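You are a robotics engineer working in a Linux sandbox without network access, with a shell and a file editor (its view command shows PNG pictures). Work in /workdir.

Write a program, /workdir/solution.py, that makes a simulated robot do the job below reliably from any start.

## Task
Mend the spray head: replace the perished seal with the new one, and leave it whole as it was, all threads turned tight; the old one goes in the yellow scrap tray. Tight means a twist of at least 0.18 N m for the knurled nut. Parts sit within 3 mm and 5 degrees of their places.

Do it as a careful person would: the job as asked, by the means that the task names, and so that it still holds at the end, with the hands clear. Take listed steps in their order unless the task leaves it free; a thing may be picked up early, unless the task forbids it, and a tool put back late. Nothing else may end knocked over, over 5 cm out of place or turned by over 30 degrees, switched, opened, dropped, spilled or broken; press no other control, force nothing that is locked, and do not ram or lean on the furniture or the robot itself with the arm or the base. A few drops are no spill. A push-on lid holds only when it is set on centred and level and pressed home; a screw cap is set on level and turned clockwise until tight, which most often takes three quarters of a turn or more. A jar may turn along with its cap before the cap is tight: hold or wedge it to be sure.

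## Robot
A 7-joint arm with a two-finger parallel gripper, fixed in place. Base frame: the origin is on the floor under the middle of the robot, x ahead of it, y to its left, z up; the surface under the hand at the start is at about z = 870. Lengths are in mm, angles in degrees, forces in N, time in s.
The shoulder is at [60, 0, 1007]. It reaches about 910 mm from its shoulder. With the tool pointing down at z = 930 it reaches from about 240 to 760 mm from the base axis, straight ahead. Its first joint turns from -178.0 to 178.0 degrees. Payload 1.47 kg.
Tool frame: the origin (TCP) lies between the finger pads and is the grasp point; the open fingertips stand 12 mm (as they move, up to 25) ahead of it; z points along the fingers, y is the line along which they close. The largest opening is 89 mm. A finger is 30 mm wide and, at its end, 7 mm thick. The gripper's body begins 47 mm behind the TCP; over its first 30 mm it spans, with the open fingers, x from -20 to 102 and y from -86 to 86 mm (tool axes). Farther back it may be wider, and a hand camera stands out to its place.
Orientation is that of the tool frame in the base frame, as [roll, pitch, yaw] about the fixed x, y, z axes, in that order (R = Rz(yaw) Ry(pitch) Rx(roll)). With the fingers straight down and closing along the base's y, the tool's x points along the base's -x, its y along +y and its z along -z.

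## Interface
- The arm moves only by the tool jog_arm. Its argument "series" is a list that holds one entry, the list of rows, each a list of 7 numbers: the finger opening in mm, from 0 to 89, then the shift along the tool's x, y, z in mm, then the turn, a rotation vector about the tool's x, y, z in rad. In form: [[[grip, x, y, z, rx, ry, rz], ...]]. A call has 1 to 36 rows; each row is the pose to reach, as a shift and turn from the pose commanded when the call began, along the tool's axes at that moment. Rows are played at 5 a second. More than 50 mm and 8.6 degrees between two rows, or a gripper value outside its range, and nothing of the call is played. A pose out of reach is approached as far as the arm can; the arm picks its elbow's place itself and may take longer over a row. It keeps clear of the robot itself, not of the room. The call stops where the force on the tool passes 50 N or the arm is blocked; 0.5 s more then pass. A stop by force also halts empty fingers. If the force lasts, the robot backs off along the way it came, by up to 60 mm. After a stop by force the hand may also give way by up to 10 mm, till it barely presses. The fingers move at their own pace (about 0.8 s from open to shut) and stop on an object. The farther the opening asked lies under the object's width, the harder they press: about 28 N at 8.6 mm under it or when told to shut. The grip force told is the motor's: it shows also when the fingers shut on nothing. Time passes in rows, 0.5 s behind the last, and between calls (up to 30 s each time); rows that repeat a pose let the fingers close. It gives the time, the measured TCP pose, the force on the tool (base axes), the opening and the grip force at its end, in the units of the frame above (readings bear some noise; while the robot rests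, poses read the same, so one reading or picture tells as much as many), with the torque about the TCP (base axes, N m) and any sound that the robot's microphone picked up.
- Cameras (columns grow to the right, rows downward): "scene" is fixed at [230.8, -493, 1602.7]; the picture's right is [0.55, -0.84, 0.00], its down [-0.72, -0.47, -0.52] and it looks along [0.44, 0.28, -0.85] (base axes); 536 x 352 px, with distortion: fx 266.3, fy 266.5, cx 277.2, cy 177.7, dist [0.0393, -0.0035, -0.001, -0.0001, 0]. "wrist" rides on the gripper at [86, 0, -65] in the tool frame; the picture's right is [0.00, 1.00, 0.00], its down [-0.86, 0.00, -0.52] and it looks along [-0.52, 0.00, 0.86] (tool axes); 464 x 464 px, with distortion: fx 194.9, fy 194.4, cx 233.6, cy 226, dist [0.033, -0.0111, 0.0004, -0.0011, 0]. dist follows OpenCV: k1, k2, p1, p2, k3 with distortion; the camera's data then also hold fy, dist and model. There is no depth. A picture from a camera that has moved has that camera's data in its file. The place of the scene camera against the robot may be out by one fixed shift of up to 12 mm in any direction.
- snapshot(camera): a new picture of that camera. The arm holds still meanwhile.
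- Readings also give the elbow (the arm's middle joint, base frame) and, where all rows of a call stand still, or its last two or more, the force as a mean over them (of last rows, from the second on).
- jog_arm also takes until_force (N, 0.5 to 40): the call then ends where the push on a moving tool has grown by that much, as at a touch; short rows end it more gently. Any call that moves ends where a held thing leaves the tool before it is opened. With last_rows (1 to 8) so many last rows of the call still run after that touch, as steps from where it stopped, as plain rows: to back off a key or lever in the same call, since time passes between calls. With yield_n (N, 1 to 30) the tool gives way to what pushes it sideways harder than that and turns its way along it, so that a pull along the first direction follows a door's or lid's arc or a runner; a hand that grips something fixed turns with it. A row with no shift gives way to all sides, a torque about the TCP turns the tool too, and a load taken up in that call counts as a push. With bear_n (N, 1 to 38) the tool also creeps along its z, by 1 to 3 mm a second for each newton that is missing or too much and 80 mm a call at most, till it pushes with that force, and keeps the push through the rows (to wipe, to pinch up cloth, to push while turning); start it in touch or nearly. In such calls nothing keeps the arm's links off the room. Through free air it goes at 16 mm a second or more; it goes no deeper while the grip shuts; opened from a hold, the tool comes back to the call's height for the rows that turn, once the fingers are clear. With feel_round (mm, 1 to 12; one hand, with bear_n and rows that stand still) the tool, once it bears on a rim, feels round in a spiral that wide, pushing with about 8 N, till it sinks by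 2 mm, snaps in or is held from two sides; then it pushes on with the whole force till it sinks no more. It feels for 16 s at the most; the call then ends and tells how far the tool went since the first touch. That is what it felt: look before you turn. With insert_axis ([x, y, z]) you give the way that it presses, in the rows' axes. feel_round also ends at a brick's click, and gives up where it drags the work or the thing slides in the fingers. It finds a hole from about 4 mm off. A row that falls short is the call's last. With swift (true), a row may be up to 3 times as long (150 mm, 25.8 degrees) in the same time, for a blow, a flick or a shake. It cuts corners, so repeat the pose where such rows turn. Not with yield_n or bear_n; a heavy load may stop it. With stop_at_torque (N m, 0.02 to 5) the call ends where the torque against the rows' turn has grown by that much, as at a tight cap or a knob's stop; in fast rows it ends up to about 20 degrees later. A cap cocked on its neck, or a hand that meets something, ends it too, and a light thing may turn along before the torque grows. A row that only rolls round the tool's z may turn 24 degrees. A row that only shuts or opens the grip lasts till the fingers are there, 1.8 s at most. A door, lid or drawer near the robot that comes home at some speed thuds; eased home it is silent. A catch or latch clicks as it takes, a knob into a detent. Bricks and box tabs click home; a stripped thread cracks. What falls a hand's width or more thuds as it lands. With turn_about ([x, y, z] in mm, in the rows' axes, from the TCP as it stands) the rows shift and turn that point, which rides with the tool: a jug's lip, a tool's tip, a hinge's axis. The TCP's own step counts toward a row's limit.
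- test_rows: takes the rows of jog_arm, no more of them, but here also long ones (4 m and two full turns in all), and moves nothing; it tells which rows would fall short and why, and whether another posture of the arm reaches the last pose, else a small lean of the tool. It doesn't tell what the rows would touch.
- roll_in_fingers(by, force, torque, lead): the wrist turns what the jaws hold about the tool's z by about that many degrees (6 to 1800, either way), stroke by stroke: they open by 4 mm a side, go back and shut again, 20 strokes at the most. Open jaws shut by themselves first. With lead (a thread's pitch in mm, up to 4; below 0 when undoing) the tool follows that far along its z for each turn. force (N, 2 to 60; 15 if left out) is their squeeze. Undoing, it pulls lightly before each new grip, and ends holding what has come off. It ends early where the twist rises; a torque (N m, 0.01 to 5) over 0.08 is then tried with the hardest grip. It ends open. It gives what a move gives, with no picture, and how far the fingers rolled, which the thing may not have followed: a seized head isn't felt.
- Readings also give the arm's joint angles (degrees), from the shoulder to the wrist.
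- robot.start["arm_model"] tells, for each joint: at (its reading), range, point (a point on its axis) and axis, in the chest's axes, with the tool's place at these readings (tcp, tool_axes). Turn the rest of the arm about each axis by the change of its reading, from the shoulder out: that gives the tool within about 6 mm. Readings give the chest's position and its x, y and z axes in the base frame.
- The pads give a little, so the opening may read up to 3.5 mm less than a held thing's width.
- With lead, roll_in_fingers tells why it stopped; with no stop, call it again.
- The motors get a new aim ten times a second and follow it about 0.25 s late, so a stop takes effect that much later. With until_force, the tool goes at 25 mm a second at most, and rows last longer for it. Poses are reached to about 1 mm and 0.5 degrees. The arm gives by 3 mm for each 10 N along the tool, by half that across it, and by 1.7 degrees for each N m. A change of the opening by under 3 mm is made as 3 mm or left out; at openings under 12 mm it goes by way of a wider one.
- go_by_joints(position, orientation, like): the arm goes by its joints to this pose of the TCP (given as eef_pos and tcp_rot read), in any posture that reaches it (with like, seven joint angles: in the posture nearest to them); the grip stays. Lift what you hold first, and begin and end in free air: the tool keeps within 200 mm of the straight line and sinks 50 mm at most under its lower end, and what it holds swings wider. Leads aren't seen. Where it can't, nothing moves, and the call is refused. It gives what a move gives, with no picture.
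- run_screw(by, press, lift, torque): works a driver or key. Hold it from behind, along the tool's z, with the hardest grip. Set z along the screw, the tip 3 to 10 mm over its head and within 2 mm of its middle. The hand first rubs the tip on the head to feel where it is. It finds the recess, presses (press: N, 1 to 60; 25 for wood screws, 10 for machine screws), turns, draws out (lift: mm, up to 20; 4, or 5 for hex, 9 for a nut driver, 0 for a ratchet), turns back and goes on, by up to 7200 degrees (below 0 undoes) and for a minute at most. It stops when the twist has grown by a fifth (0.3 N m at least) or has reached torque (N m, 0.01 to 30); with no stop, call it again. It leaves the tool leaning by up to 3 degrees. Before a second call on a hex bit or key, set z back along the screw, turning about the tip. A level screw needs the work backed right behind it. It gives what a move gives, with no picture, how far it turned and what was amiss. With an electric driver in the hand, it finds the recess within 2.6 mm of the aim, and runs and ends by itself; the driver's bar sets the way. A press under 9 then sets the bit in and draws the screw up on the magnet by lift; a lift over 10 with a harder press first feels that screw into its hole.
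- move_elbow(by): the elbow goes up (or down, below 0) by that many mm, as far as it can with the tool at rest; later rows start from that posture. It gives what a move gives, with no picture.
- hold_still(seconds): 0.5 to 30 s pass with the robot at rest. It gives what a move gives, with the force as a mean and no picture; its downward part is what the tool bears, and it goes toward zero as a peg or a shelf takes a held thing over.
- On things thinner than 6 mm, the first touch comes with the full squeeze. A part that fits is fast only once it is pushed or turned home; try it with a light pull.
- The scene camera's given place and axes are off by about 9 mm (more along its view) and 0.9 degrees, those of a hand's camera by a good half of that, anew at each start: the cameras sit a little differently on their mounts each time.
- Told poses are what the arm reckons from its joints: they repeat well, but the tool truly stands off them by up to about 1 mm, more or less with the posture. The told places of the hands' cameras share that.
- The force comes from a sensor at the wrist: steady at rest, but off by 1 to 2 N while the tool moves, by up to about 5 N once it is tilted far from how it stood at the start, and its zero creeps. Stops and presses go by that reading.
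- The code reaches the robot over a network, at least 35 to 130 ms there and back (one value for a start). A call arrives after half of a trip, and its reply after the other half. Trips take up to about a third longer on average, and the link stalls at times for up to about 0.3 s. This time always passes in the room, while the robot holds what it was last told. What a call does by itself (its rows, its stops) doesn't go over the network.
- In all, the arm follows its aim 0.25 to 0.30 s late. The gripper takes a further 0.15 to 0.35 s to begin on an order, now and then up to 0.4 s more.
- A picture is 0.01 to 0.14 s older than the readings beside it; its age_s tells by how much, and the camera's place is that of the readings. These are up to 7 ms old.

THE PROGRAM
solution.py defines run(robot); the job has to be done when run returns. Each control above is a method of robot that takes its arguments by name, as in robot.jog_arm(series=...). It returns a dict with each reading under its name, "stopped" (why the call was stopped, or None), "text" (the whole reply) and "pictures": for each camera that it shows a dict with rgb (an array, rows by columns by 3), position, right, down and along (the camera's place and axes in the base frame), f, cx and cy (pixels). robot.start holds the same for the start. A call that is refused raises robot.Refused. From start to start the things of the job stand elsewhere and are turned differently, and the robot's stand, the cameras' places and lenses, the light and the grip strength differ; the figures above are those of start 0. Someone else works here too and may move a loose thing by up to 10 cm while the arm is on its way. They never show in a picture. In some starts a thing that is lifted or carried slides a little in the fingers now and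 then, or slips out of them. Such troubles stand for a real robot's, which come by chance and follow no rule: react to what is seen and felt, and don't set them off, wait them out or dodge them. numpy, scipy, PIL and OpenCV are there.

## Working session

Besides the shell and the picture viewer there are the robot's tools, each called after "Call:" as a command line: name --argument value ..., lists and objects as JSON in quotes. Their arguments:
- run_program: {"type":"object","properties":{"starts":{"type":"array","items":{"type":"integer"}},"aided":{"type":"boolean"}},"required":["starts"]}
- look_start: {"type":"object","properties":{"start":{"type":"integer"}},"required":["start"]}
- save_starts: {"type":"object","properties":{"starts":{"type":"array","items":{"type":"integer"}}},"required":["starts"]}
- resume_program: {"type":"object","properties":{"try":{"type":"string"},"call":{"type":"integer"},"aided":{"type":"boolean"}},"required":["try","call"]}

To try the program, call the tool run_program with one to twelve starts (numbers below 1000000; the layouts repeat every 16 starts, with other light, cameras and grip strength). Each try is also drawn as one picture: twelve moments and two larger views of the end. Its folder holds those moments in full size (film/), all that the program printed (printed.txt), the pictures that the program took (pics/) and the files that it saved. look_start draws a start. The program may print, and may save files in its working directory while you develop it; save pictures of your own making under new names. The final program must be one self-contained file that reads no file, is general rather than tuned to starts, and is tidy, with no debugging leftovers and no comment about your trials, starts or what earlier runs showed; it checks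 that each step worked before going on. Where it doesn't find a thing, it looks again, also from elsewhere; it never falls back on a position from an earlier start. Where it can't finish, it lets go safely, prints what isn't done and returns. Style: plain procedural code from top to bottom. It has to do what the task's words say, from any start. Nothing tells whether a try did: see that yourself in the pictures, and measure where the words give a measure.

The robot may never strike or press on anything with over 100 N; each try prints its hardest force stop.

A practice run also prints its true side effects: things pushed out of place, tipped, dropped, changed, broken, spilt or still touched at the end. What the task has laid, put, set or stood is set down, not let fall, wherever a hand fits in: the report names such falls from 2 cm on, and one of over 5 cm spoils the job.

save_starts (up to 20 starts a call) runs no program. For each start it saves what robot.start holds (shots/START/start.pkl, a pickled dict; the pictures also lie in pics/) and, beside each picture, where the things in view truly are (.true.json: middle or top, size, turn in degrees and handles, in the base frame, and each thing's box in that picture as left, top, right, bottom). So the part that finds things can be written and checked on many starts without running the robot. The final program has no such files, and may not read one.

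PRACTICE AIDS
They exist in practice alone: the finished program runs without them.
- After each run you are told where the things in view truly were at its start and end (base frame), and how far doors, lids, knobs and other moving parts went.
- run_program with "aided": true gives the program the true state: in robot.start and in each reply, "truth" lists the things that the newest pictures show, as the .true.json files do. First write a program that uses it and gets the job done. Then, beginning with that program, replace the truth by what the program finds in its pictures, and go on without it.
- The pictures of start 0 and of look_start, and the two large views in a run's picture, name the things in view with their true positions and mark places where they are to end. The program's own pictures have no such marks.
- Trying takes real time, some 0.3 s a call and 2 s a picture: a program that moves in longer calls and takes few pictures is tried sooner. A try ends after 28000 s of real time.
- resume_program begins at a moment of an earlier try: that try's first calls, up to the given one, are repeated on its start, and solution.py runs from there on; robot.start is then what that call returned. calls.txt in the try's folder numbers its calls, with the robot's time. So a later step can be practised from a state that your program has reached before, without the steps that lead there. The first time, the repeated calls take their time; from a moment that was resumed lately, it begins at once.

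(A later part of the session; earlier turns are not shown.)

```bash
cd /workdir; cat dev2/a_head.py dev2/b_vision.py
```

```text
"""Mend the spray head: strip it, change its seal, build it up again and tighten the nut.

Lengths are in mm, angles in degrees. A stance is (heading, lean): the compass direction in
which the hand camera stands out, and how far the hand leans over toward that side.
"""
from contextlib import suppress
from itertools import product
from types import SimpleNamespace

import cv2
import numpy as np
from numpy.lib.stride_tricks import sliding_window_view
from scipy.ndimage import gaussian_filter1d, map_coordinates
from scipy.optimize import least_squares
from scipy.spatial.transform import Rotation

UP = np.array([0.0, 0.0, 1.0])
SHOULDER = np.array([60.0, 0.0, 1007.0])

# Heights over the table.
BOARD, PEG_SEAT, BASE_TOP, STUD_TOP, NUT_TOP = 8, 17, 32, 104, 107
RING_OVER_BASE = 62
KNOB_ROWS, KNOB_PITCH = np.array([156, 240, 326, 410]), 180
THREAD = 6          # turns of the nut, at 1 mm each
TIGHT = 0.30        # N m
BACK, FORTH = -57, 33   # the leans between which the hand can swing close over the table

S = SimpleNamespace()   # what is known of the robot and the room


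class Retry(Exception):
    """A step went wrong in a way that another go can mend."""


class GiveUp(Exception):
    """The job cannot be finished."""


# ---------------------------------------------------------------- the things of the job

def circle(radius, count, depth=0.0, sign=1, at=(0.0, 0.0), z=0.0):
    """Points of a round edge: x, y, z from the thing's top, normal, and the depth of the wall that hangs from it.

    A depth below 0 marks an edge that shows only where its wall is turned away.
    """
    a = np.arange(count) * 2 * np.pi / count
    c, s = np.cos(a), np.sin(a)
    return np.c_[at[0] + radius * c, at[1] + radius * s, np.full(count, z), sign * c, sign * s, np.full(count, depth)]


def dots(count, pitch_radius, radius, points):
    return np.vstack([circle(radius, points, at=p[:2]) for p in circle(pitch_radius, count)])


def oblong(length, width, depth, corner):
    sides = ((length, width, 1, 0), (length, width, -1, 0), (width, length, 0, 1), (width, length, 0, -1))
    return np.array([[nx * a / 2 - ny * t, ny * a / 2 + nx * t, 0, nx, ny, depth] for a, b, nx, ny in sides
                     for t in np.linspace(corner - b / 2, b / 2 - corner, 20)])


def thing(colour, edges, height, radius, yaws=(0,), rounding=0.0, **more):
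    """What a thing looks like. One of the colour 'level' may be lighter or darker than its ground."""
    return SimpleNamespace(colour=colour, edges=edges, height=height, radius=radius, yaws=yaws,
                           rounding=rounding, **more)


# seat: height of the part's foot on the head; entry: that height where it begins to slide on;
# tips: height of the fingertips over its foot; squeeze: opening asked for to hold it.
THINGS = {
    'base': thing('red', oblong(100, 84, 24, 7), 24, 66, range(0, 180, 5), 3.0),
    'tray': thing('yellow', oblong(110, 75, 18, 12), 18, 67, range(0, 180, 5), 2.0),
    'nut': thing('dark', np.r_[circle(13.25, 40, 12), circle(3, 16)], 17, 13.3,
                 seat=96, entry=104, tips=6, squeeze=17),
    'ring': thing('blue', np.r_[circle(29.6, 48, 18), circle(20.55, 32, sign=-1)], 18, 29.6,
                  seat=76, entry=90, tips=7, squeeze=56),
    'plate': thing('dark', np.r_[dots(18, 17.45, 1.1, 4), circle(3.6, 10)], 20, 24.5, range(0, 20, 4),
                   seat=70, entry=86, tips=6, squeeze=40),
    'disc': thing('dark', np.r_[dots(8, 12.08, 3.2, 8), circle(3.4, 8)], 8, 19.5, range(0, 45, 5),
                  seat=78, entry=104, tips=1.5, squeeze=31),
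    'old seal': thing('brown', np.r_[circle(16.5, 40, 8), circle(9.4, 24, -1, sign=-1)], 8, 17,
                      seat=70, entry=78, tips=1.5, squeeze=31),
    'new seal': thing('green', np.r_[circle(17, 40, 8), circle(8.9, 24, -1, sign=-1)], 8, 17,
                      seat=70, entry=78, tips=1.5, squeeze=31),
    'upturned nut': thing('dark', np.r_[circle(13.25, 40, 12, z=-5), circle(3, 16)], 17, 13.3),
    'upturned ring': thing('blue', np.r_[circle(29.6, 48, 18), circle(25, 32, sign=-1)], 18, 29.6),
    'upturned plate': thing('level', np.r_[circle(24.5, 36), circle(20.5, 32), circle(3.6, 12, z=-17)], 20, 24.5),
    'upturned disc': thing('level', np.r_[circle(19.5, 40), circle(3.4, 16)], 8, 19.5),
}
RING_WALL = SimpleNamespace(offset=21.9, width=14.8, play=3, open=22, squeeze=9, release=19.5, tips=13.5,
                            short=8.5, shifts=())


# ---------------------------------------------------------------- geometry

def compass(angle):
    return np.array([np.cos(np.radians(angle)), np.sin(np.radians(angle)), 0.0])


def bearing(v):
    return np.degrees(np.arctan2(v[1], v[0]))


def turn(vector):
    return Rotation.from_rotvec(vector, degrees=True).as_matrix()


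def at_height(p, z):
    return np.array([p[0], p[1], z], float)


def apart(p, q):
    return np.hypot(p[0] - q[0], p[1] - q[1])


def tool_axes(stance):
    return turn([0, 0, stance[0]]) @ turn([0, stance[1], 0]) @ np.diag([1.0, -1.0, -1.0])


def fingertip(gap):
    """How far the fingertips stand ahead of the TCP at this opening."""
    return np.sqrt(55 ** 2 - (gap / 2 - 9) ** 2) - 30.04


# ---------------------------------------------------------------- seeing

def look():
    """Takes a picture with the hand camera and sorts it into colour maps."""
    picture = S.robot.snapshot(camera='wrist')['pictures']['wrist']
    keep(picture)  #D
    rgb = np.asarray(picture['rgb'], np.float32)
    pixels = rgb.reshape(-1, 3)
    bright = pixels.max(1)
    grey = pixels[(bright > 40) & (bright < 235) & (pixels.min(1) > 0.65 * bright)]
    if len(grey):
        rgb = rgb / np.median(grey / grey.mean(1, keepdims=True), 0)
    r, g, b = cv2.split(cv2.GaussianBlur(rgb, (0, 0), 0.6))
    level = np.maximum(np.maximum(r, g), b) + 20
    reddish, yellowish = r - g, 1.6 * (g - b)
    brown = np.maximum(np.minimum(reddish, yellowish) - 0.15 * abs(reddish - yellowish), 0)
    maps = {'red': r - np.maximum(g, b), 'green': g - np.maximum(r, b), 'blue': b - np.maximum(r, g),
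            'yellow': np.minimum(r, g) - b, 'brown': 200 * brown / level, 'dark': -level, 'level': level}
    view = SimpleNamespace(
        maps=maps, eye=np.array(picture['position'], float), dist=np.array(picture['dist'], float),
        axes=np.c_[picture['right'], picture['down'], picture['along']],
        lens=np.array([[picture['f'], 0, picture['cx']], [0, picture['fy'], picture['cy']], [0, 0, 1]]))
    view.rgb = picture['rgb']  #D
    maps['open'] = open_sight(view)
    return view


def camera(view, mount=None):
    """Place and axes of the camera, corrected by how it truly sits on its mount."""
    mount = S.mount if mount is None else mount
    return view.eye + view.axes @ mount[:3], view.axes @ turn(mount[3:])


def project(view, points, mount=None):
    eye, axes = camera(view, mount)
    q = (points - eye) @ axes
    x, y = np.moveaxis(q[..., :2] / np.maximum(q[..., 2:], 1), -1, 0)
    r2 = np.minimum(x * x + y * y, 3.5)
    k1, k2, p1, p2, k3 = view.dist
    s = 1 + r2 * (k1 + r2 * (k2 + r2 * k3))
    bent = np.stack([x * s + 2 * p1 * x * y + p2 * (r2 + 2 * x * x),
                     y * s + 2 * p2 * x * y + p1 * (r2 + 2 * y * y)], -1)
    return bent * np.diag(view.lens)[:2] + view.lens[:2, 2]


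def sight_line(view, pixel):
    eye, axes = camera(view)
    ray = axes @ np.r_[cv2.undistortPoints(np.array([[pixel]], float), view.lens, view.dist).ravel(), 1]
    return eye, ray / np.linalg.norm(ray)


def sample(view, name, pixels):
    mode = 'constant' if name == 'open' else 'nearest'
    return map_coordinates(view.maps[name], [pixels[..., 1], pixels[..., 0]], order=1, mode=mode)


def open_sight(view):
    """1 where the picture shows the room, 0 where it shows the hand itself."""
    place, axes = measured()
    y, z = S.reading['finger_gap'] / 2, fingertip(S.reading['finger_gap'])
    links = ((15, [(y - 0.5, z), (y + 8, z), (y - 0.5, z - 14), (y + 8, z - 14)]),
             (15, [(y - 0.5, z - 13), (y + 14, z - 13), (y - 0.5, z - 45), (y + 14, z - 45)]),
             (16, [(y, z - 42), (y + 21, z - 42), (17, -55), (y + 42, -55)]))
    mask = np.zeros(view.maps['level'].shape, np.float32)
    mask[3:int(0.8 * len(mask)), 3:-3] = 1
    for side, (half, corners) in product((1, -1), links):
        points = np.array([[x, side * a, b] for x in (-half, half) for a, b in corners])
        cv2.fillConvexPoly(mask, cv2.convexHull(project(view, place + points @ axes.T).astype(np.int32)), 0)
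    return mask if S.calibrated else cv2.erode(mask, np.ones((25, 25), np.uint8))


def outline(view, name, top, axes):
    """The edges of a thing that this view would show: points and tangents in the base frame."""
    shape = THINGS[name]
    points, normals, depths = shape.edges[:, :3].copy(), shape.edges[:, 3:] * [1, 1, 0], shape.edges[:, 5]
    eye = (camera(view)[0] - top) @ axes
    facing = ((eye - points) * normals).sum(1) > 0
    points[:, 2] -= facing * depths
    tangents = np.cross(UP, normals)
    graze = np.cross(tangents, eye - points)
    graze /= np.linalg.norm(graze, axis=1, keepdims=True)
    points += shape.rounding * (graze - normals + np.where(facing, 1, -1)[:, None] * UP)
    sharp = ~(facing & (depths < 0))
    return top + points[sharp] @ axes.T, tangents[sharp] @ axes.T


def plan(view, name, centre, half, step=1.0):
    """A colour map as seen from straight above, on the level square about centre."""
    x, y = np.meshgrid(np.arange(-half, half + 1) * step, np.arange(-half, half + 1) * step)
    return sample(view, name, project(view, centre + np.stack([x, y, 0 * x], -1)))


def edge_field(view, colour, centre, half):
    """In plan, which way a colour grows: arrows that are about 1 long at a clear edge."""
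    blur = 0.6 if colour in ('dark', 'level') else 1.2
    gy, gx = np.gradient(cv2.GaussianBlur(plan(view, colour, centre, half), (0, 0), blur))
    weight = plan(view, 'open', centre, half) / (np.hypot(gx, gy) + 0.025 * plan(view, 'level', centre, half))
    return gx * weight, gy * weight


def matches(views, name, near, reach, poses):
    """Yields a thing's best match (score, top, axes) for each pose in each cell within reach of near."""
    shape = THINGS[name]
    half = int(reach + shape.radius + 60)
    fields = [(view, camera(view)[0], *edge_field(view, shape.colour, near, half)) for view in views]
    cell = min(int(reach), 20)
    cells = np.arange(-int((reach - 1) // (2 * cell)), int((reach - 1) // (2 * cell)) + 1) * 2 * cell
    for dx, dy, axes in product(cells, cells, poses):
        centre, score = near + [dx, dy, 0], 0
        for view, eye, gx, gy in fields:
            points, tangents = outline(view, name, centre, axes)
            spots = (eye + (points - eye) * (near[2] - eye[2]) / (points[:, 2:] - eye[2]) - near)[:, :2]
            i, j = np.clip(np.rint(spots).astype(int) + half - cell, 0, 2 * (half - cell)).T
            x, y = (sliding_window_view(g, (2 * cell + 1, 2 * cell + 1))[j, i] for g in (gx, gy))
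            tx, ty = tangents.T[:2, :, None, None].astype(np.float32)
            fits = tx * y - ty * x
            if shape.colour == 'level':
                fits = abs(fits) - abs(tx * x + ty * y)
            score = score + fits.mean(0) / len(views)
        j, i = np.unravel_index(score.argmax(), score.shape)
        yield score[j, i], centre + [i - cell, j - cell, 0], axes


def match(view, name, near, reach, yaws=None):
    """The best level match of a thing's edges within reach of near: score, top, axes."""
    poses = [turn([0, 0, yaw]) for yaw in (THINGS[name].yaws if yaws is None else yaws)]
    return max(matches([view], name, near, reach, poses), key=lambda found: found[0])


def find_edges(view, name, top, axes, reach, over=0):
    """Pairs a thing's expected edge points with the sharpest edge within reach pixels across them.

    The thing stands over top by over; the points are given from top, in its axes.
    """
    points, tangents = outline(view, name, top + over * axes[:, 2], axes)
    pixels = project(view, points)
    along = project(view, points + tangents) - pixels
    across = np.c_[-along[:, 1], along[:, 0]] / np.linalg.norm(along, axis=1, keepdims=True)
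    steps = np.arange(-reach - 1, reach + 1.01, 0.25)
    profile = sample(view, THINGS[name].colour, pixels[:, None] + steps[:, None] * across[:, None])
    fall = -4 * gaussian_filter1d(profile, 2.0, axis=1, order=1, mode='nearest')
    if THINGS[name].colour == 'level':
        fall = abs(fall)
    k = fall[:, 3:-3].argmax(1) + 3
    before, peak, after = (fall[np.arange(len(k)), k + d] for d in (-1, 0, 1))
    shift = steps[k] + 0.125 * (before - after) / np.minimum(before - 2 * peak + after, -1e-6)
    shown = sample(view, 'open', pixels) > 0.99
    found = shown & (peak > np.maximum(before, after)) & (peak > 0.025 * sample(view, 'level', pixels))
    return SimpleNamespace(view=view, name=name, over=over, points=(points[found] - top) @ axes,
                           across=across[found], pixels=(pixels + shift[:, None] * across)[found],
                           agree=(found & (abs(shift) < 0.8)).sum() / max(shown.sum(), len(shown) / 2))


def solve(edges, top, axes, rise=0.0, tilt=0.0, mount=False):
    """The pose that fits the found edges best; with mount, the camera's seat on the hand is fitted along.

    rise and tilt tell by about how much the height and the lean may differ from those given.
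    """
    spread = np.r_[50, 50, rise, tilt, tilt, 20, np.array([6, 6, 6, 0.6, 0.6, 0.6]) * mount]
    free = spread > 0

    def unpack(values):
        change = np.zeros(12)
        change[free] = values
        return top + change[:3], turn(change[3:6]) @ axes, S.mount + change[6:]

    def misfit(values):
        place, turned, seat = unpack(values)
        errors = [((project(e.view, place + e.points @ turned.T, seat) - e.pixels) * e.across).sum(1) for e in edges]
        return np.r_[0.4 * np.arcsinh(np.concatenate(errors) / 0.4),
                     0.6 * (values + np.r_[np.zeros(6), S.mount][free]) / spread[free]]

    top, axes, S.mount = unpack(least_squares(misfit, np.zeros(free.sum()), max_nfev=40, ftol=1e-4).x)
    return top, axes


def refine(view, name, top, axes, rise=0.0, tilt=0.0, reaches=(4, 2.5, 1.5, 1.5)):
    """Fits a thing to its edges in the view: top, axes and the share of its edges that agree."""
    for reach in reaches:
        top, axes = solve([find_edges(view, name, top, axes, reach)], top, axes, rise, tilt)
    return top, axes, find_edges(view, name, top, axes, 1.5).agree


def colour_patches(view, colour, z):
    """Where the larger patches of a colour would lie if they were at height z."""
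    mask = (view.maps[colour] > 0.25 * view.maps['level']) & (view.maps['open'] > 0)
    count, _, stats, centres = cv2.connectedComponentsWithStats(mask.astype(np.uint8))
    places = []
    for i in sorted(range(1, count), key=lambda k: -stats[k, 4])[:6]:
        eye, ray = sight_line(view, centres[i])
        if stats[i, 4] > 25 and ray[2] < -0.2:
            places.append(eye + ray * (z - eye[2]) / ray[2])
    return places


def dark_discs(view):
    """Sight lines to round dark spots on a light ground, with their angular radius."""
    grey = view.maps['level'] - 20
    ground = cv2.morphologyEx(grey, cv2.MORPH_CLOSE, np.ones((41, 41), np.uint8))
    depth = cv2.distanceTransform(cv2.resize(((grey < 0.42 * ground) & (ground > 50)).astype(np.uint8), None,
                                             fx=2, fy=2), cv2.DIST_L2, 5) / 2
    count, labels = cv2.connectedComponents((depth > 2.2).astype(np.uint8))
    discs = []
    for i in range(1, count):
        rows, columns = np.nonzero(labels == i)
        inner = depth[rows, columns]
        core = inner > 0.75 * inner.max()
        pixel = np.array([columns[core].mean(), rows[core].mean()]) / 2 - 0.25
        if len(rows) < 36 * inner.max() ** 2 and sample(view, 'open', pixel[None])[0] > 0.99:
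            eye, ray = sight_line(view, pixel)
            discs.append((eye, ray, inner.max() / view.lens[0, 0] * (ray @ camera(view)[1][:, 2])))
    return discs


def find_cabinet(views):
    """The wall cabinet, as the upright plane on which the dark discs form its grid of knobs.

    Returns the direction in which it faces and the foot of one column of knobs, or None.
    """
    discs = [disc for view in views for disc in dark_discs(view)]
    if len(discs) < 8:
        return None
    eyes, rays, sizes = map(np.array, zip(*discs))
    depths = np.arange(-60.0, 260.0, 2.0)
    best = (12, None)
    for angle in bearing(SHOULDER - S.head) + np.arange(-75, 76):
        out, along = compass(angle), compass(angle + 90)
        ranges = ((S.head - eyes) @ out - depths[:, None]) / np.minimum(rays @ out, -0.01)
        points = eyes - S.head + ranges[..., None] * rays
        weights = np.exp(-(abs(points[..., 2:] - KNOB_ROWS).min(-1) / 12) ** 2) * (abs(ranges * sizes - 12) < 4)
        phase = np.angle((weights * np.exp(2j * np.pi * (points @ along) / KNOB_PITCH)).sum(1))
        column = phase * KNOB_PITCH / (2 * np.pi)
        aside = (points @ along - column[:, None] + KNOB_PITCH / 2) % KNOB_PITCH - KNOB_PITCH / 2
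        scores = (weights * np.exp(-(aside / 12) ** 2)).sum(1)
        k = scores.argmax()
        if scores[k] > best[0]:
            best = (scores[k], (out, S.head - depths[k] * out + column[k] * along))
    dbg.cab = best[0]  #D
    return best[1]
```

```bash
cd /workdir; cat dev2/c_move.py; cat dev2/hook.py; cat dev2/lg
```

```text
# ---------------------------------------------------------------- room for the hand

def mark(name, centre, z_top, half=(0, 0), radius=0, yaw=0, z_foot=0, wall=0):
    """Notes an obstacle: an upright box with round corners, hollow if it has a wall."""
    S.solids[name] = [centre[0], centre[1], yaw, *half, radius, z_foot, z_top, wall]


def distances(points, skip=()):
    """How far each point lies from the nearest obstacle."""
    rows = [row for name, row in S.solids.items() if name not in skip]
    if not rows:
        return np.full(len(points), 1000.0)
    x, y, yaw, half_x, half_y, radius, z_foot, z_top, wall = np.array(rows, float).T[:, :, None]
    offset = (points[:, 0] - x + 1j * (points[:, 1] - y)) * np.exp(-1j * np.radians(yaw))

    def beyond(a, b):
        return np.hypot(np.maximum(a, 0), np.maximum(b, 0)) + np.minimum(np.maximum(a, b), 0)

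    flat = beyond(abs(offset.real) - half_x, abs(offset.imag) - half_y) - radius
    flat = np.where(wall > 0, abs(flat + wall / 2) - wall / 2, flat)
    return beyond(flat, np.maximum(z_foot - points[:, 2], points[:, 2] - z_top)).min(0)


def hand_balls(gap):
    """The hand and wrist as balls (x, y, z, radius) in the tool frame."""
    y, z = gap / 2, fingertip(gap)
    balls = [(90, b, -68, 21) for b in (-28, 0, 28)] + [(55, 0, -90, 30)]
    balls += [(0, 0, c, 45) for c in range(-115, -320, -20)]
    balls += [(-41, b, c, 15) for b in (-9, 9) for c in (-82, -104, -126)]
    for side in (1, -1):
        balls += [(a, side * (y + 3.5), z - 3.5, 3.5) for a in (-11.5, 0, 11.5)]
        balls += [(a, side * (y + 6), z - c, 6) for a in (-9, 9) for c in (14, 26, 38)]
        balls += [(0, side * max(y + 22, 35), c, 20) for c in (-45, -65, -85)]
    return np.array(balls, float)


def room(place, stance, gap, skip=(), load=False, over_table=15):
    """How far the hand, with its load if asked, is from touching anything or from its reach's end."""
    axes, balls = tool_axes(stance), hand_balls(gap)
    centres, radii = place + balls[:, :3] @ axes.T, balls[:, 3]
    floor = (centres[:, 2] - radii)[radii > 10].min() - S.table - over_table
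    if load and S.held:
        part = THINGS[S.held]
        rim = np.c_[circle(part.radius - 2, 10)[:, :2], np.full(10, 2 - part.height)]
        centres, radii = np.r_[centres, place + axes @ S.hold + rim], np.r_[radii, np.full(10, 2)]
    wrist = place - 247 * axes[:, 2] - SHOULDER
    inward = axes[:, 2] * (wrist @ axes[:, 2]) - wrist
    stretch = 655 - np.linalg.norm(wrist + 76 * inward / np.linalg.norm(inward))
    return min((distances(centres, skip) - radii).min(), floor, stretch, apart(place, SHOULDER) - 215)


def headings(place, winding=1):
    """The headings that the wrist can take at this place, wound as it is or, with -1, the other way."""
    return bearing(place - SHOULDER) + 360 - winding * S.side * np.arange(166.0, 20.0, -4.0)


def astray(heading):
    """How far the camera is turned from facing away from the cabinet."""
    return abs((heading - bearing(S.out) + 180) % 360 - 180)


def best_stance(task, lean, axis=UP, windings=(1,)):
    """The heading that leaves the hand the most room at this lean: its cost, the stance and that room.

    A task is (a function that gives its TCP places for a stance, opening, obstacles to skip).
    The fingers are to close at right angles to the part's axis.
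    """
    places, gap, skip = task
    options = []
    for winding in windings:
        for heading in headings(places((0, 0))[0], winding):
            free = min(room(p, (heading, lean), gap, skip) for p in places((heading, lean)))
            cost = 0.4 * max(10 - free, 0) ** 2 + 0.03 * astray(heading) + 250 * (axis @ compass(heading + 90)) ** 2
            options.append((cost + 10 * (winding < 0), (heading, lean), free))
    return min(options)


def plan_move(source, target, axis=UP, windings=(1,)):
    """The stance for picking a part up, with a lean that also suits the place where it goes."""
    best = (np.inf, None, 0)
    for lean in range(0, 36, 3):
        cost, stance, free = best_stance(source, lean, axis, windings)
        later_cost, _, later_free = best_stance(target, lean)
        best = min(best, (0.5 * lean + cost + later_cost, stance, min(free, later_free)))
        if best[0] < 0.5 * (lean + 3):
            break
    note('stance', np.round(best[1]).tolist(), 'room', best[2])  #D
    if best[2] < -4:
        raise GiveUp('there is no room for the hand')
    return best[1]


def widest_swing(places, gap):
    """The widest free range of headings at the head, with as little lean as will do: low, high, lean."""
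    best = (0, 0, 0)
    for lean in range(0, 21, 5):
        run = []
        for heading in headings(S.head):
            free = min(room(p, (heading, lean), gap, ('stack',)) for p in places((heading, lean)))
            run = (run + [heading])[-31:] if free > 7 else []
            if run and abs(run[-1] - run[0]) > best[1] - best[0]:
                best = (min(run), max(run), lean)
        if best[1] - best[0] >= 28:
            break
    return best


# ---------------------------------------------------------------- moving

def measured():
    reading = S.reading
    return np.array(reading['eef_pos'], float), Rotation.from_euler('xyz', reading['tcp_rot'], True).as_matrix()


def stance_now():
    """The stance that the arm was last told, its heading wound as the wrist is."""
    heading = bearing(S.axes[:, 1]) + 90
    wound = bearing(S.place - SHOULDER) + 360 - S.reading['joint angles'][6]
    return np.array([heading + 360 * round((wound - heading) / 360), -np.degrees(np.arcsin(S.axes[2, 0]))])


def relative(place, axes):
    """A pose as a shift and a turn from the one that the arm was last told."""
    return np.r_[S.axes.T @ (place - S.place), Rotation.from_matrix(S.axes.T @ axes).as_rotvec()]


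def in_reach(poses):
    """Whether the arm can go through these poses (TCP place, stance), one after the other."""
    rows = [[float(S.gap), *map(float, relative(place, tool_axes(stance)))] for place, stance in poses]
    dbg.calls += 1  #D
    return 'every row is in reach' in S.robot.test_rows(series=[rows])['text']


def jog(steps, **options):
    """Plays steps (opening, TCP place, tool axes); tells whether something stopped them."""
    moves = np.array([relative(place, axes) for _, place, axes in steps])
    rows = [[float(step[0]), *map(float, move)] for step, move in zip(steps, moves)]
    S.reading = S.robot.jog_arm(series=[rows], **options)
    reached, told = relative(*measured()), moves[-1]
    stopped, short = bool(S.reading['stopped']), 'out of reach' in S.reading['text']
    if short:
        told = reached
    elif stopped:
        path = np.vstack([np.linspace(a, b, 40) for a, b in zip(np.r_[np.zeros((1, 6)), moves], moves)])
        told = path[np.linalg.norm((path - reached) * [1, 1, 1, 100, 100, 100], axis=1).argmin()]
    trace(rows, options, reached - told)  #D
    if np.linalg.norm(S.reading['ft_force']) < 1.5:
        told = told + 0.3 * (reached - told)
    S.place, S.axes = S.place + S.axes @ told[:3], S.axes @ Rotation.from_rotvec(told[3:]).as_matrix()
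    S.gap = steps[-1][0]
    if S.held and not gripping():
        name, S.held = S.held, None
        S.tops[name] = at_height(S.place, S.table + THINGS[name].height)
        S.lost.add(name)
        raise Retry(f'the {name} slipped out of the fingers')
    if short:
        lift_elbow()
        raise Retry('the arm fell short')
    return stopped


def lift_elbow():
    """With the elbow on top, the joints stay clear of their end stops."""
    S.reading = S.robot.move_elbow(by=200)
    trace([[S.gap]], {}, np.zeros(6))  #D


def gripping():
    return S.reading['grip_force'] > 1.5 and 'left' not in str(S.reading['stopped'])


def glide(place, stance=None, gap=None, pace=35.0, **options):
    """Moves straight, pace mm a row; tells whether something stopped the move."""
    start, first = S.place, stance_now()
    S.stance = np.array(S.stance if stance is None else stance, float)
    gap = S.gap if gap is None else gap
    count = int(max(np.linalg.norm(place - start) / pace, np.linalg.norm(S.stance - first) / 7.5)) + 1
    steps = [(gap, start + (place - start) * k / count, tool_axes(first + (S.stance - first) * k / count))
             for k in range(1, count + 1)]
    return any(jog(steps[k:k + 22], **options) for k in range(0, count, 22))


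def set_gap(gap):
    jog([(gap, S.place, S.axes)])


def travel(place, stance, gap=None):
    """Goes to a pose through free air: straight if there is room, else by a ramp, else higher and farther out."""
    gap = S.gap if gap is None else gap
    if gap < S.gap and room(place, stance, S.gap) < 10:
        set_gap(gap)
    start, first, wide = S.place, stance_now(), max(gap, S.gap)
    stance = np.array(stance, float)
    high = max(start[2], place[2], S.table + NUT_TOP + 45)
    routes = [[(place, stance)]]
    if apart(start, place) > 70:
        (lower, _), (upper, pose) = sorted(((start, first), (place, stance)), key=lambda end: end[0][2])
        routes.append([(upper + 70 * compass(bearing(lower - upper)), pose), (place, stance)])
    for near, far in sorted(product((0, 30, 70, 120), repeat=2), key=sum):
        routes.append([(at_height(start + near * S.out, high), first),
                       (at_height(place + far * S.out, high), stance), (place, stance)])

    def least_room(route):
        legs = zip([(start, first)] + route, route)
        return min(room(p + (q - p) * t, a + (b - a) * t, wide, load=True) for (p, a), (q, b) in legs
                   for t in np.linspace(0, 1, int(np.linalg.norm(q - p) / 12 + np.linalg.norm(b - a) / 8) + 2))

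    needed = min(10, room(start, first, wide, load=True), room(place, stance, wide, load=True)) - 0.7
    route = next((r for r in routes if least_room(r) > needed), None) or max(routes, key=least_room)
    note('travel', len(route), 'needed', needed, 'has', least_room(route))  #D
    if least_room(route) < min(-5, room(start, first, wide, load=True) - 1):
        raise Retry('the way is blocked')
    for k, (point, pose) in enumerate(route):
        if k == len(route) - 1 or np.linalg.norm(point - S.place) + np.linalg.norm(pose - S.stance) > 1:
            if glide(point, pose, gap):
                raise Retry('the hand met something on its way')


def rise(height):
    glide(S.place + height * UP, pace=12)



# ---- dev only
import pickle as _pk, traceback as _tb, time as _tm
np.set_printoptions(suppress=True, precision=2, linewidth=220)
dbg = SimpleNamespace(n=0, calls=0, log=None, truth=None, seen={})
def note(*a):
    print(*[round(float(x), 2) if isinstance(x, (float, np.floating)) else x for x in a], file=dbg.log, flush=True)
def keep(picture):
    dbg.n += 1; dbg.calls += 1
    d = dict(picture); d.update(eef_pos=S.reading['eef_pos'], tcp_rot=S.reading['tcp_rot'], gap=S.reading['finger_gap'], mount=S.mount, table=S.table, truth=dbg.truth)
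    _pk.dump(d, open(f'x_{dbg.n}.pkl', 'wb')); note(f'#{dbg.calls} pic', dbg.n)
    for t in dbg.truth or []:
        if t['name'] in ('spray head','knurled nut','guard ring','spray plate','swirl disc','perished seal','new seal','scrap tray','repair board','steel parts dish'):
            k = (*t['centre'], t['yaw'], t['tilt']); o = dbg.seen.get(t['name'])
            if o is None or max(abs(a - b) for a, b in zip(k, o)) > 1.5: note('      TRUE', t['name'], k); dbg.seen[t['name']] = k
_STD = ('t','eef_pos','tcp_rot','ft_force','wrist_torque','finger_gap','grip_force','stopped','text','pictures','truth','joint angles','elbow','chest position','chest axes','mean force',"joints allow a turn about the tool's z of")
def trace(rows, options, err):
    r = S.reading; dbg.calls += 1
    note(f'  #{dbg.calls}', r['t'], len(rows), 'g%.0f' % rows[-1][0], ''.join(f'{k[0]}{v}' for k, v in options.items()), r['eef_pos'], 'e', (S.axes @ err[:3]).round(1), np.degrees(err[3:]).round(1), 'F', r['ft_force'], 'T', r['wrist_torque'][2], 'g', r['finger_gap'], r['grip_force'], 'J', [round(j) for j in r['joint angles']], (r['stopped'] or '')[:70], {k: v for k, v in r.items() if k not in _STD and not k.startswith('stopped in')} or '')
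def stage(*a):
    note('=====', *a, 'after call', dbg.calls)
    d = {k: v for k, v in vars(S).items() if k not in ('robot', 'reading', 'overviews')}
    _pk.dump(d, open(f'ck_{dbg.calls}.pkl', 'wb'))
    if a[0] == 'unscrew':
        _pk.dump([SimpleNamespace(**{**vars(v), 'rgb': None, 'maps': {k: v.maps[k] for k in ('open', 'level')}}) for v in S.overviews], open('ck_views.pkl', 'wb'))
def restore(robot, run_dir, call):
    vars(S).clear(); vars(S).update(_pk.load(open(f'/workdir/runs/{run_dir}/ck_{call}.pkl', 'rb')))
    S.overviews = _pk.load(open(f'/workdir/runs/{run_dir}/ck_views.pkl', 'rb'))
    S.robot, S.reading = robot, robot.start; dbg.calls = call; vars(S).setdefault('fallen', {}); vars(S).setdefault('shunned', [])
class _Spy:
    def __init__(s, r): s.r = r
    def __getattr__(s, k): return getattr(s.r, k)
    def snapshot(s, **k):
        r = s.r.snapshot(**k); dbg.truth = r.get('truth'); return r
_run = run
def run(robot):
    dbg.log = open('log.txt', 'w'); t0 = _tm.time()
    try:
        _run(_Spy(robot))
    except Exception:
        note(_tb.format_exc()); print(_tb.format_exc()[-700:])
    print('t', S.reading['t'], 'real', round(_tm.time() - t0), 'cpu', round(_tm.process_time()))
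_print = print
def print(*a, **k):
    _print(*a, **k)
    if 'file' not in k and dbg.log: _print('>>>', *a, file=dbg.log, flush=True)
#!/bin/bash
sed -E "s/ e \[[^]]*\] \[[^]]*\]//; s/ J \[[^]]*\]//; s/\{'(stop|out of).*//" | cut -c1-${1:-170}
```

```bash
cd /workdir; sed -n 1,450p dev2/d_task.py
```

```text
# ---------------------------------------------------------------- finding things

def note_head(top, axes):
    S.head, S.head_axes = at_height(top, S.table), axes
    mark('base', top, S.table + BASE_TOP, (50, 42), yaw=bearing(axes[:, 0]))
    mark('lever', top, S.table + 55, (40, 14), 12, bearing(axes[:, 0]))
    mark('stack', top, S.table + (NUT_TOP + THREAD if 'nut' in S.stack else STUD_TOP), radius=30)
    for name in S.stack:
        S.tops[name] = seated(name)


def note_tray(top, axes):
    S.tray = top
    mark('tray', top, top[2], (47, 29.5), 8, bearing(axes[:, 0]), wall=4.5)


def note_part(name, top):
    S.tops[name] = top
    mark(name, top, top[2], radius=THINGS[name].radius)


def seated(name):
    """The middle of a part's top when it sits on the head."""
    return S.head + (THINGS[name].seat + THINGS[name].height) * UP


def spot(view, name, height, least):
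    """A coloured thing anywhere in the view, height over the table: top and axes, or None."""
    found = []
    for near in colour_patches(view, THINGS[name].colour, S.table + height):
        if apart(near, SHOULDER) < 900:
            score, top, axes = match(view, name, near, 40 if THINGS[name].radius > 30 else 15)
            if name == 'base' and 'ring' in S.stack:
                score = min(score, match(view, 'ring', top + RING_OVER_BASE * UP, 8)[0] + 0.05)
            found.append((score, top, axes))
    score, top, axes = max(found, key=lambda f: f[0], default=(0, None, None))
    note('spot', name, score, top)  #D
    if score < least:
        return None
    if name == 'base':
        crosswise = match(view, name, top, 20, [bearing(axes[:, 1])])[1:]
        top, axes = max((top, axes), crosswise, key=lambda pose: refine(view, name, *pose, rise=12)[2])
    return refine(view, name, top, axes, tilt=3 * (name == 'tray'))[:2]


def overview(azimuth, radius=290, height=300):
    """A picture of the bench from well back, the hand at this azimuth from the shoulder."""
    if S.place[2] < S.table + height - 20:
        glide(at_height(S.place + 80 * S.out * ('cabinet' in S.solids), S.table + height))
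    place = at_height(SHOULDER + radius * compass(azimuth), S.table + height)
    if glide(place, (azimuth + 360 - 158 * S.side, 30)):
        raise GiveUp('the hand met something while looking round')
    return look()


def survey():
    """Finds the head, the new seal, the tray and the cabinet from afar."""
    views, found = [], {}
    wanted = {'base': (BASE_TOP, 0.38), 'new seal': (PEG_SEAT + 8, 0.42), 'tray': (BOARD + 18, 0.5)}

    def take(azimuth, **how):
        views.append(overview(azimuth, **how))
        for name, (height, least) in wanted.items():
            seen = spot(views[-1], name, height, least)
            if seen:
                found[name] = seen

    for azimuth in (-20, 20, -60, 60, -100, 100):
        take(azimuth)
        if 'base' in found:
            break
    else:
        raise GiveUp('the spray head was not found')
    note_head(*found['base'])
    middle = bearing(S.head - SHOULDER)
    lift_elbow()
    take(middle + 22)
    take(middle - 26)
    take(middle, radius=330, height=320)
    for aside in (-45, 45, -10, 10):
        if len(found) < len(wanted) or not find_cabinet(views):
            take(middle + aside, radius=310 - aside / 2)
    if len(found) < len(wanted):
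        raise GiveUp(f'not found: {", ".join(sorted(set(wanted) - set(found)))}')
    note_head(*found['base'])
    note_tray(*found['tray'])
    note_part('new seal', found['new seal'][0])
    S.peg, S.overviews = S.tops['new seal'], views
    map_bench(views)


def map_bench(views):
    """Notes the cabinet over the bench and the board under the work, and closes off what lies beyond its ends."""
    cabinet = find_cabinet(views)
    if cabinet:
        S.out, knob = cabinet
        yaw, lowest = bearing(S.out), S.table + KNOB_ROWS[0]
        mark('cabinet', knob - 224 * S.out, 2000, (200, 900), yaw=yaw, z_foot=lowest - 36)
        for k in range(-3, 4):
            mark(f'knobs {k}', knob + k * KNOB_PITCH * compass(yaw + 90) - 12 * S.out, 2000, (14, 14), yaw=yaw,
                 z_foot=lowest - 13)
        note('cabinet', yaw, dbg.cab, 'head n', (S.head - knob) @ S.out, 'seal n', (S.peg - knob) @ S.out)  #D
    elif 'cabinet' not in S.solids:
        S.out = compass(bearing(SHOULDER - S.head))
    along = np.cross(UP, S.out)
    along *= np.sign((S.head - S.peg) @ along)
    mark('board', S.peg + 88 * along + 34 * S.out, S.table + BOARD, (210, 75), yaw=bearing(along))
    mark('beyond', S.peg + 500 * along, S.table + 270, (200, 200), yaw=bearing(along))
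    mark('dish', S.peg - 210 * along + 140 * S.out, S.table + 42, radius=80)


def over_head(stance, gap, clear=16):
    """The TCP place that keeps the fingertips clear by so much over the tight nut."""
    corner = tool_axes(stance)[:, 2] * fingertip(gap) - 15 * np.sin(np.radians(stance[1])) * UP
    return S.head + (NUT_TOP + clear) * UP - corner


def pick_side():
    """Winds the wrist to that side of its end stop on which the camera can face away from the cabinet."""
    azimuth = bearing(S.head - SHOULDER)
    skew = (bearing(S.out) - bearing((S.head + S.peg) / 2 - SHOULDER)) % 360 - 180
    if skew * S.side < -6:
        place = at_height(SHOULDER + 290 * compass(azimuth), S.table + 300)
        glide(place, (azimuth + 360 - 150 * S.side, 0), 44)
        S.side = -S.side
        if glide(place, (azimuth + 360 - 150 * S.side, 0)):
            raise GiveUp('the hand met something while turning round')


def touch_nut():
    """The height of the nut's top, felt with the shut fingers."""
    task = (lambda s: [over_head(s, 0), over_head(s, 0, 0)], 44, ('stack',))
    stance = plan_move(task, task)
    corner = np.array([15.0 * (stance[1] > 0), 0, fingertip(0)])
    aside = 8 * compass(stance[0]) * (stance[1] > 0)
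    place = S.head + NUT_TOP * UP - tool_axes(stance) @ corner + aside
    travel(place + 16 * UP, stance, 0)
    if not glide(place + 4 * UP, pace=2, until_force=3) and not glide(place - 8 * UP, pace=0.8, until_force=3):
        raise Retry('the nut was not felt')
    place, axes = measured()
    height = (place + axes @ corner)[2]
    rise(16)
    glide(S.place, gap=44)
    return height


def head_edges(view):
    """The edges of the head's base and of its ring in a view, each fitted on its own."""
    near, eye = S.head + BASE_TOP * UP, camera(view)[0]
    yaws = bearing(S.head_axes[:, 0]) + np.arange(-6, 7, 3)
    tries = [match(view, 'base', eye + scale * (near - eye), 16, yaws) for scale in (0.92, 0.96, 1, 1.04, 1.08)]
    top, axes, _ = refine(view, 'base', *max(tries, key=lambda found: found[0])[1:], rise=8)
    ring = refine(view, 'ring', match(view, 'ring', top + RING_OVER_BASE * UP, 8)[1], axes, rise=3)[0]
    edges = [find_edges(view, 'base', top, axes, 1.5),
             find_edges(view, 'ring', ring - RING_OVER_BASE * UP, axes, 1.5, RING_OVER_BASE)]
    note('head_edges', top, np.array([e.agree for e in edges]))  #D
    if edges[0].agree < 0.4:
        raise Retry('the spray head has moved')
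    return [e for e in edges if e.agree > 0.4]


def calibrate():
    """Learns how the camera sits on the hand, and the head's exact place and height."""
    edges = []

    def fit_head(view, rise):
        edges.extend(head_edges(view))
        before = S.mount
        top, axes = solve(edges, at_height(S.head, S.table + BASE_TOP), S.head_axes, rise, mount=True)
        agree = [find_edges(e.view, e.name, top, axes, 1.5, e.over).agree for e in edges]
        note('calibrate', top, np.array(agree), S.mount)  #D
        if min(agree) < 0.3:
            S.mount = before
            raise Retry('the spray head has moved')
        note_head(top, axes)

    travel(S.head + 130 * S.out + 170 * UP, (min(headings(S.head), key=astray), 30), 76)
    lift_elbow()
    front = look()
    seen = spot(front, 'base', BASE_TOP, 0.38)
    if not seen:
        survey()
        raise Retry('the spray head has moved')
    note_head(*seen)
    fit_head(front, 1)
    poses = [(S.head + 30 * S.out + 38 * compass(h) + 150 * UP, (h, 12), 76) for h in headings(S.head)]
    fan = [pose for pose in poses if astray(pose[1][0]) < 90 and room(*pose) > 5]
    if not fan:
        raise GiveUp('there is no room for the hand at the spray head')
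    for k in (0, len(fan) // 2, -1):
        travel(*fan[k])
        fit_head(look(), 1)
    lift_elbow()
    map_bench(S.overviews + [front])
    height = touch_nut()
    if abs(height - S.table - NUT_TOP) > 8:
        raise Retry('the nut is not felt where it is seen')
    S.table = height - NUT_TOP
    note_head(S.head, S.head_axes)
    S.calibrated = True
    fit_head(look(), 0)
    map_bench(S.overviews + [front])
    seen = spot(front, 'tray', BOARD + 18, 0.45)
    if seen:
        note_tray(*seen)
    seen = spot(front, 'new seal', PEG_SEAT + 8, 0.42)
    if seen:
        note_part('new seal', seen[0])


def see_head(view):
    """Updates the head's place from its red base; False if it is not where it was."""
    yaw = bearing(S.head_axes[:, 0])
    score, top, axes = match(view, 'base', S.head + BASE_TOP * UP, 12, yaw + np.arange(-12, 13, 3))
    top, axes, agree = refine(view, 'base', top, axes, reaches=(3, 2, 1.5))
    note('head', score, agree, top - S.head, bearing(axes[:, 0]) - yaw)  #D
    if score < 0.33 or agree < 0.4:
        return False
    note_head(top, axes)
    return True


def view_from(point):
    """A picture with the hand over this point, or as little farther from the cabinet as it has room."""
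    gap = S.gap if S.held else 70
    for outward in range(0, 121, 20):
        place = at_height(point + outward * S.out, S.table + NUT_TOP + 55)
        options = [(room(place, (h, 8), gap), h) for h in headings(place)[:16]]
        free, heading = max(options, key=lambda option: min(option[0], 15))
        if free > 5:
            travel(place, (heading, 8), gap)
            return look()
    return None


def vantage_points(near):
    """Moves the camera to one place after another over the bench, the nearest first; yields the views."""
    along = np.cross(UP, S.out)
    middle = (S.head + S.peg) / 2
    points = [middle + a * along + b * S.out for a in (-130, 0, 130) for b in (50, 150, 250)]
    for point in [near + 40 * S.out] + sorted(points, key=lambda p: apart(p, near)):
        view = view_from(point)
        if view:
            yield view


def find_head():
    for view in vantage_points(S.head + 40 * S.out):
        for height in (BASE_TOP, BASE_TOP - BOARD):
            seen = spot(view, 'base', height, 0.38)
            if seen:
                return note_head(*seen)
    raise GiveUp('the spray head is lost')


def find_tray():
    for view in vantage_points(S.tray + 30 * S.out):
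        seen = spot(view, 'tray', BOARD + 18, 0.45)
        if seen:
            return note_tray(*seen)
    raise GiveUp('the scrap tray is lost')


def see_part(view, name, near, reach):
    """The middle of a part's top, within reach of near and at its height, or None."""
    score, top, axes = match(view, name, near, reach)
    top, axes, agree = refine(view, name, top, axes, reaches=(2, 1.5, 1.5))
    note('part', name, score, agree, top - near)  #D
    return top if score > 0.4 and agree > (0.25 if name == 'old seal' else 0.55) else None


def search(views, shape, near, reach, feet):
    """Matches (score, top, axes), the best first, of a thing that may lie askew at any of these heights."""
    leans = [np.eye(3)] + [turn(tilt * compass(way)) for tilt in (14, 32, 54) for way in range(0, 360, 45)]
    poses = [lean @ turn([0, 0, yaw]) for lean in leans for yaw in THINGS[shape].yaws]
    levels = [at_height(near, S.table + foot + THINGS[shape].height) for foot in feet]
    return sorted((one for level in levels for one in matches(views, shape, level, reach, poses)),
                  key=lambda one: -one[0])


def likely_places(view, name, shapes):
    """Where a lost part's top may be, the likeliest first: on the head, or on the bench clear of the other parts."""
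    part = THINGS[name]
    found = search([view], name, S.head, 20, (part.seat, part.entry))[:1]
    for shape in shapes:
        others = [S.head + 74 * UP] + [top for other, top in S.tops.items() if other != name]
        taken = list(project(view, np.array(others)))
        for one in search([view], shape, S.place + 10 * S.axes[:, 0], 100, (0, 8, 18, 32)):
            pixel = project(view, one[1])
            if len(taken) < len(others) + 2 and np.linalg.norm(taken - pixel, axis=1).min() > 14:
                found.append(one)
                taken.append(pixel)
    note('likely', [(round(float(s), 2), t.round()) for s, t, _ in found])  #D
    return [top for score, top, _ in sorted(found, key=lambda one: -one[0]) if score > 0.33]


def inspect(name, shapes, near):
    """How a part lies whose top is about at near, from two close views.

    Returns by how much more of its edges agree than is needed to be sure, and its middle, axis and shape.
    """
    part = THINGS[name]
    views = [view_from(near + 20 * S.out + aside * np.cross(UP, S.out)) for aside in (-45, 45)]
    feet = near[2] - S.table - part.height + np.arange(-12, 13, 4)
    found = [(-1, (near, UP, name))]
    for shape in shapes if all(views) else ():
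        _, top, axes = search(views, shape, near, 20, feet)[0]
        for reach in (3, 2, 1.5, 1.5, 1.5):
            edges = [find_edges(view, shape, top, axes, reach) for view in views]
            top, axes = solve(edges, top, axes, 5, 10)
        needed = {'old seal': 0.4, 'nut': 0.66}.get(name, 0.5) + 0.17 * (THINGS[shape].colour == 'level')
        surplus = np.mean([e.agree for e in edges]) - needed
        note('inspect', shape, surplus, top, np.degrees(np.arccos(axes[2, 2])))  #D
        found.append((surplus, (top - axes[:, 2] * part.height / 2, axes[:, 2], shape)))
    return max(found, key=lambda one: one[0] + (one[0] > 0) - 0.3 * np.hypot(*one[1][1][:2]))


def note_found(name, middle, axis, shape):
    """Notes a part as seated on the head, as standing on the table, or else as fallen."""
    part = THINGS[name]
    foot, level = middle[2] - part.height / 2 - S.table, axis[2] > np.cos(np.radians(12))
    S.lost.discard(name)
    S.fallen.pop(name, None)
    if level and abs(foot - part.seat) < 4 and apart(middle, S.head) < 4:
        S.stack.add(name)
        S.tops[name] = seated(name)
        return
    on_table = level and foot < 4
    note_part(name, at_height(middle, S.table + part.height + (0 if on_table else foot)))
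    if shape != name or not on_table or any(apart(middle, place) < 5 for place in S.shunned):
        S.fallen[name] = SimpleNamespace(axis=axis, upturned=shape != name, on_table=on_table)


def find_part(name):
    """Searches the head and the bench for a part that is not where it was left, whichever way up it lies."""
    shapes = [shape for shape in (name, f'upturned {name}') if shape in THINGS]
    S.solids.pop(name, None)
    if apart(S.place, S.head) < 50:
        rise(max(S.table + STUD_TOP + 32 - S.place[2], 0))
    best = (-0.15, None)
    for view in vantage_points(S.tops[name]):
        for top in likely_places(view, name, shapes):
            seen = inspect(name, [name] if top[2] > S.table + THINGS[name].seat else shapes, top)
            best = max(best, seen, key=lambda one: one[0])
            if best[0] > 0:
                return note_found(name, *best[1])
    if best[1] is None:
        raise GiveUp(f'the {name} is lost')
    return note_found(name, *best[1])


# ---------------------------------------------------------------- handling parts

def grip_of(name):
    """How a part is taken where it lies now. The ring is soft off the head, so there it is taken by its wall."""
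    part = THINGS[name]
    width = 2 * part.radius
    if name in S.fallen:
        squeeze = {'ring': 44, 'old seal': 26, 'new seal': 26}.get(name, part.squeeze)
        return SimpleNamespace(offset=0, width=width, play=width - squeeze + 1, open=width + 13, squeeze=squeeze,
                               release=width + 11, tips=part.tips, short=0, shifts=(-10, 10))
    if name == 'ring' and name not in S.stack:
        return RING_WALL
    return SimpleNamespace(offset=0, width=width, play=3.5, open=width + 11, squeeze=part.squeeze,
                           release=width + 8, tips=part.tips, short=0, shifts=())


def grip_place(name, top, stance, grip):
    """The TCP place for holding a part whose top is at top.

    A leaning finger grips near its low corner; in a tight spot the grip may be shifted along the pads.
    """
    height, slope = THINGS[name].height, np.sin(np.radians(stance[1]))
    places = []
    for shift in (0 if grip is RING_WALL else np.clip(stance[1], -6, 6), *grip.shifts):
        tips = grip.tips + (grip is not RING_WALL) * max(15 * abs(slope) - shift * slope - 0.7, 0)
        if not places or tips < height - 3:
            places.append(top + (tips - height) * UP - tool_axes(stance) @ [shift, -grip.offset, fingertip(grip.width)])
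    if len(places) == 1:
        return places[0]
    return max(places, key=lambda place: min(room(place, stance, grip.open, (name,)), 3))


def headroom(name, top, on_head):
    """How far a part has to be lifted from there to be carried off."""
    foot = top[2] - THINGS[name].height - S.table
    return max((STUD_TOP + 6 if on_head else BOARD + 24) - foot, 20)


def task_at(name, top, grip, on_head):
    def places(stance):
        low = grip_place(name, top, stance, grip)
        return [low, low + headroom(name, top, on_head) * UP]

    raised = top[2] - THINGS[name].height > S.table + BOARD - 2
    return places, grip.open, (name,) + ('board',) * int(raised) + ('stack', 'lever') * on_head


def held_top():
    place, axes = measured()
    return place + axes @ S.hold


def carry_place(top):
    """The TCP place that brings the top of the held part to top."""
    return top - tool_axes(S.stance) @ S.hold


def missed(name, how):
    """The Retry for a part that was not to be had. Off the head, it is then looked for anew."""
    if name not in S.stack:
        S.lost.add(name)
        S.shunned.append(S.tops[name])
    return Retry(f'the {name} {how}')


def pick(name, target):
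    """Looks at a part from close by, grips it and lifts it. target gives the task that follows."""
    grip, on_head = grip_of(name), name in S.stack
    for _ in range(5):
        top = S.tops[name]
        here = task_at(name, top, grip, on_head)
        stance = plan_move(here, target(name, grip))
        travel(here[0](stance)[1], stance, grip.open)
        view = look()
        if on_head:
            if not see_head(view):
                find_head()
                continue
        else:
            seen = see_part(view, name, top, 20)
            if seen is None:
                raise missed(name, 'is not seen where it was')
            note_part(name, seen)
        if apart(top, S.tops[name]) < 5:
            return take(name, grip)
    raise Retry(f'the {name} does not stay in its place')


def take(name, grip):
    """Lowers the open fingers round the part under them, grips it and lifts it."""
    top, hover, on_head = S.tops[name], S.place[2], name in S.stack
    low = grip_place(name, top, S.stance, grip)
    if apart(low, S.place) > 1:
        glide(at_height(low, hover))
    met = glide(low, pace=4, until_force=4)
    if met:
        rise(1.5)
    if met and S.place[2] > low[2] + grip.play or not close_on(name, top, grip):
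```

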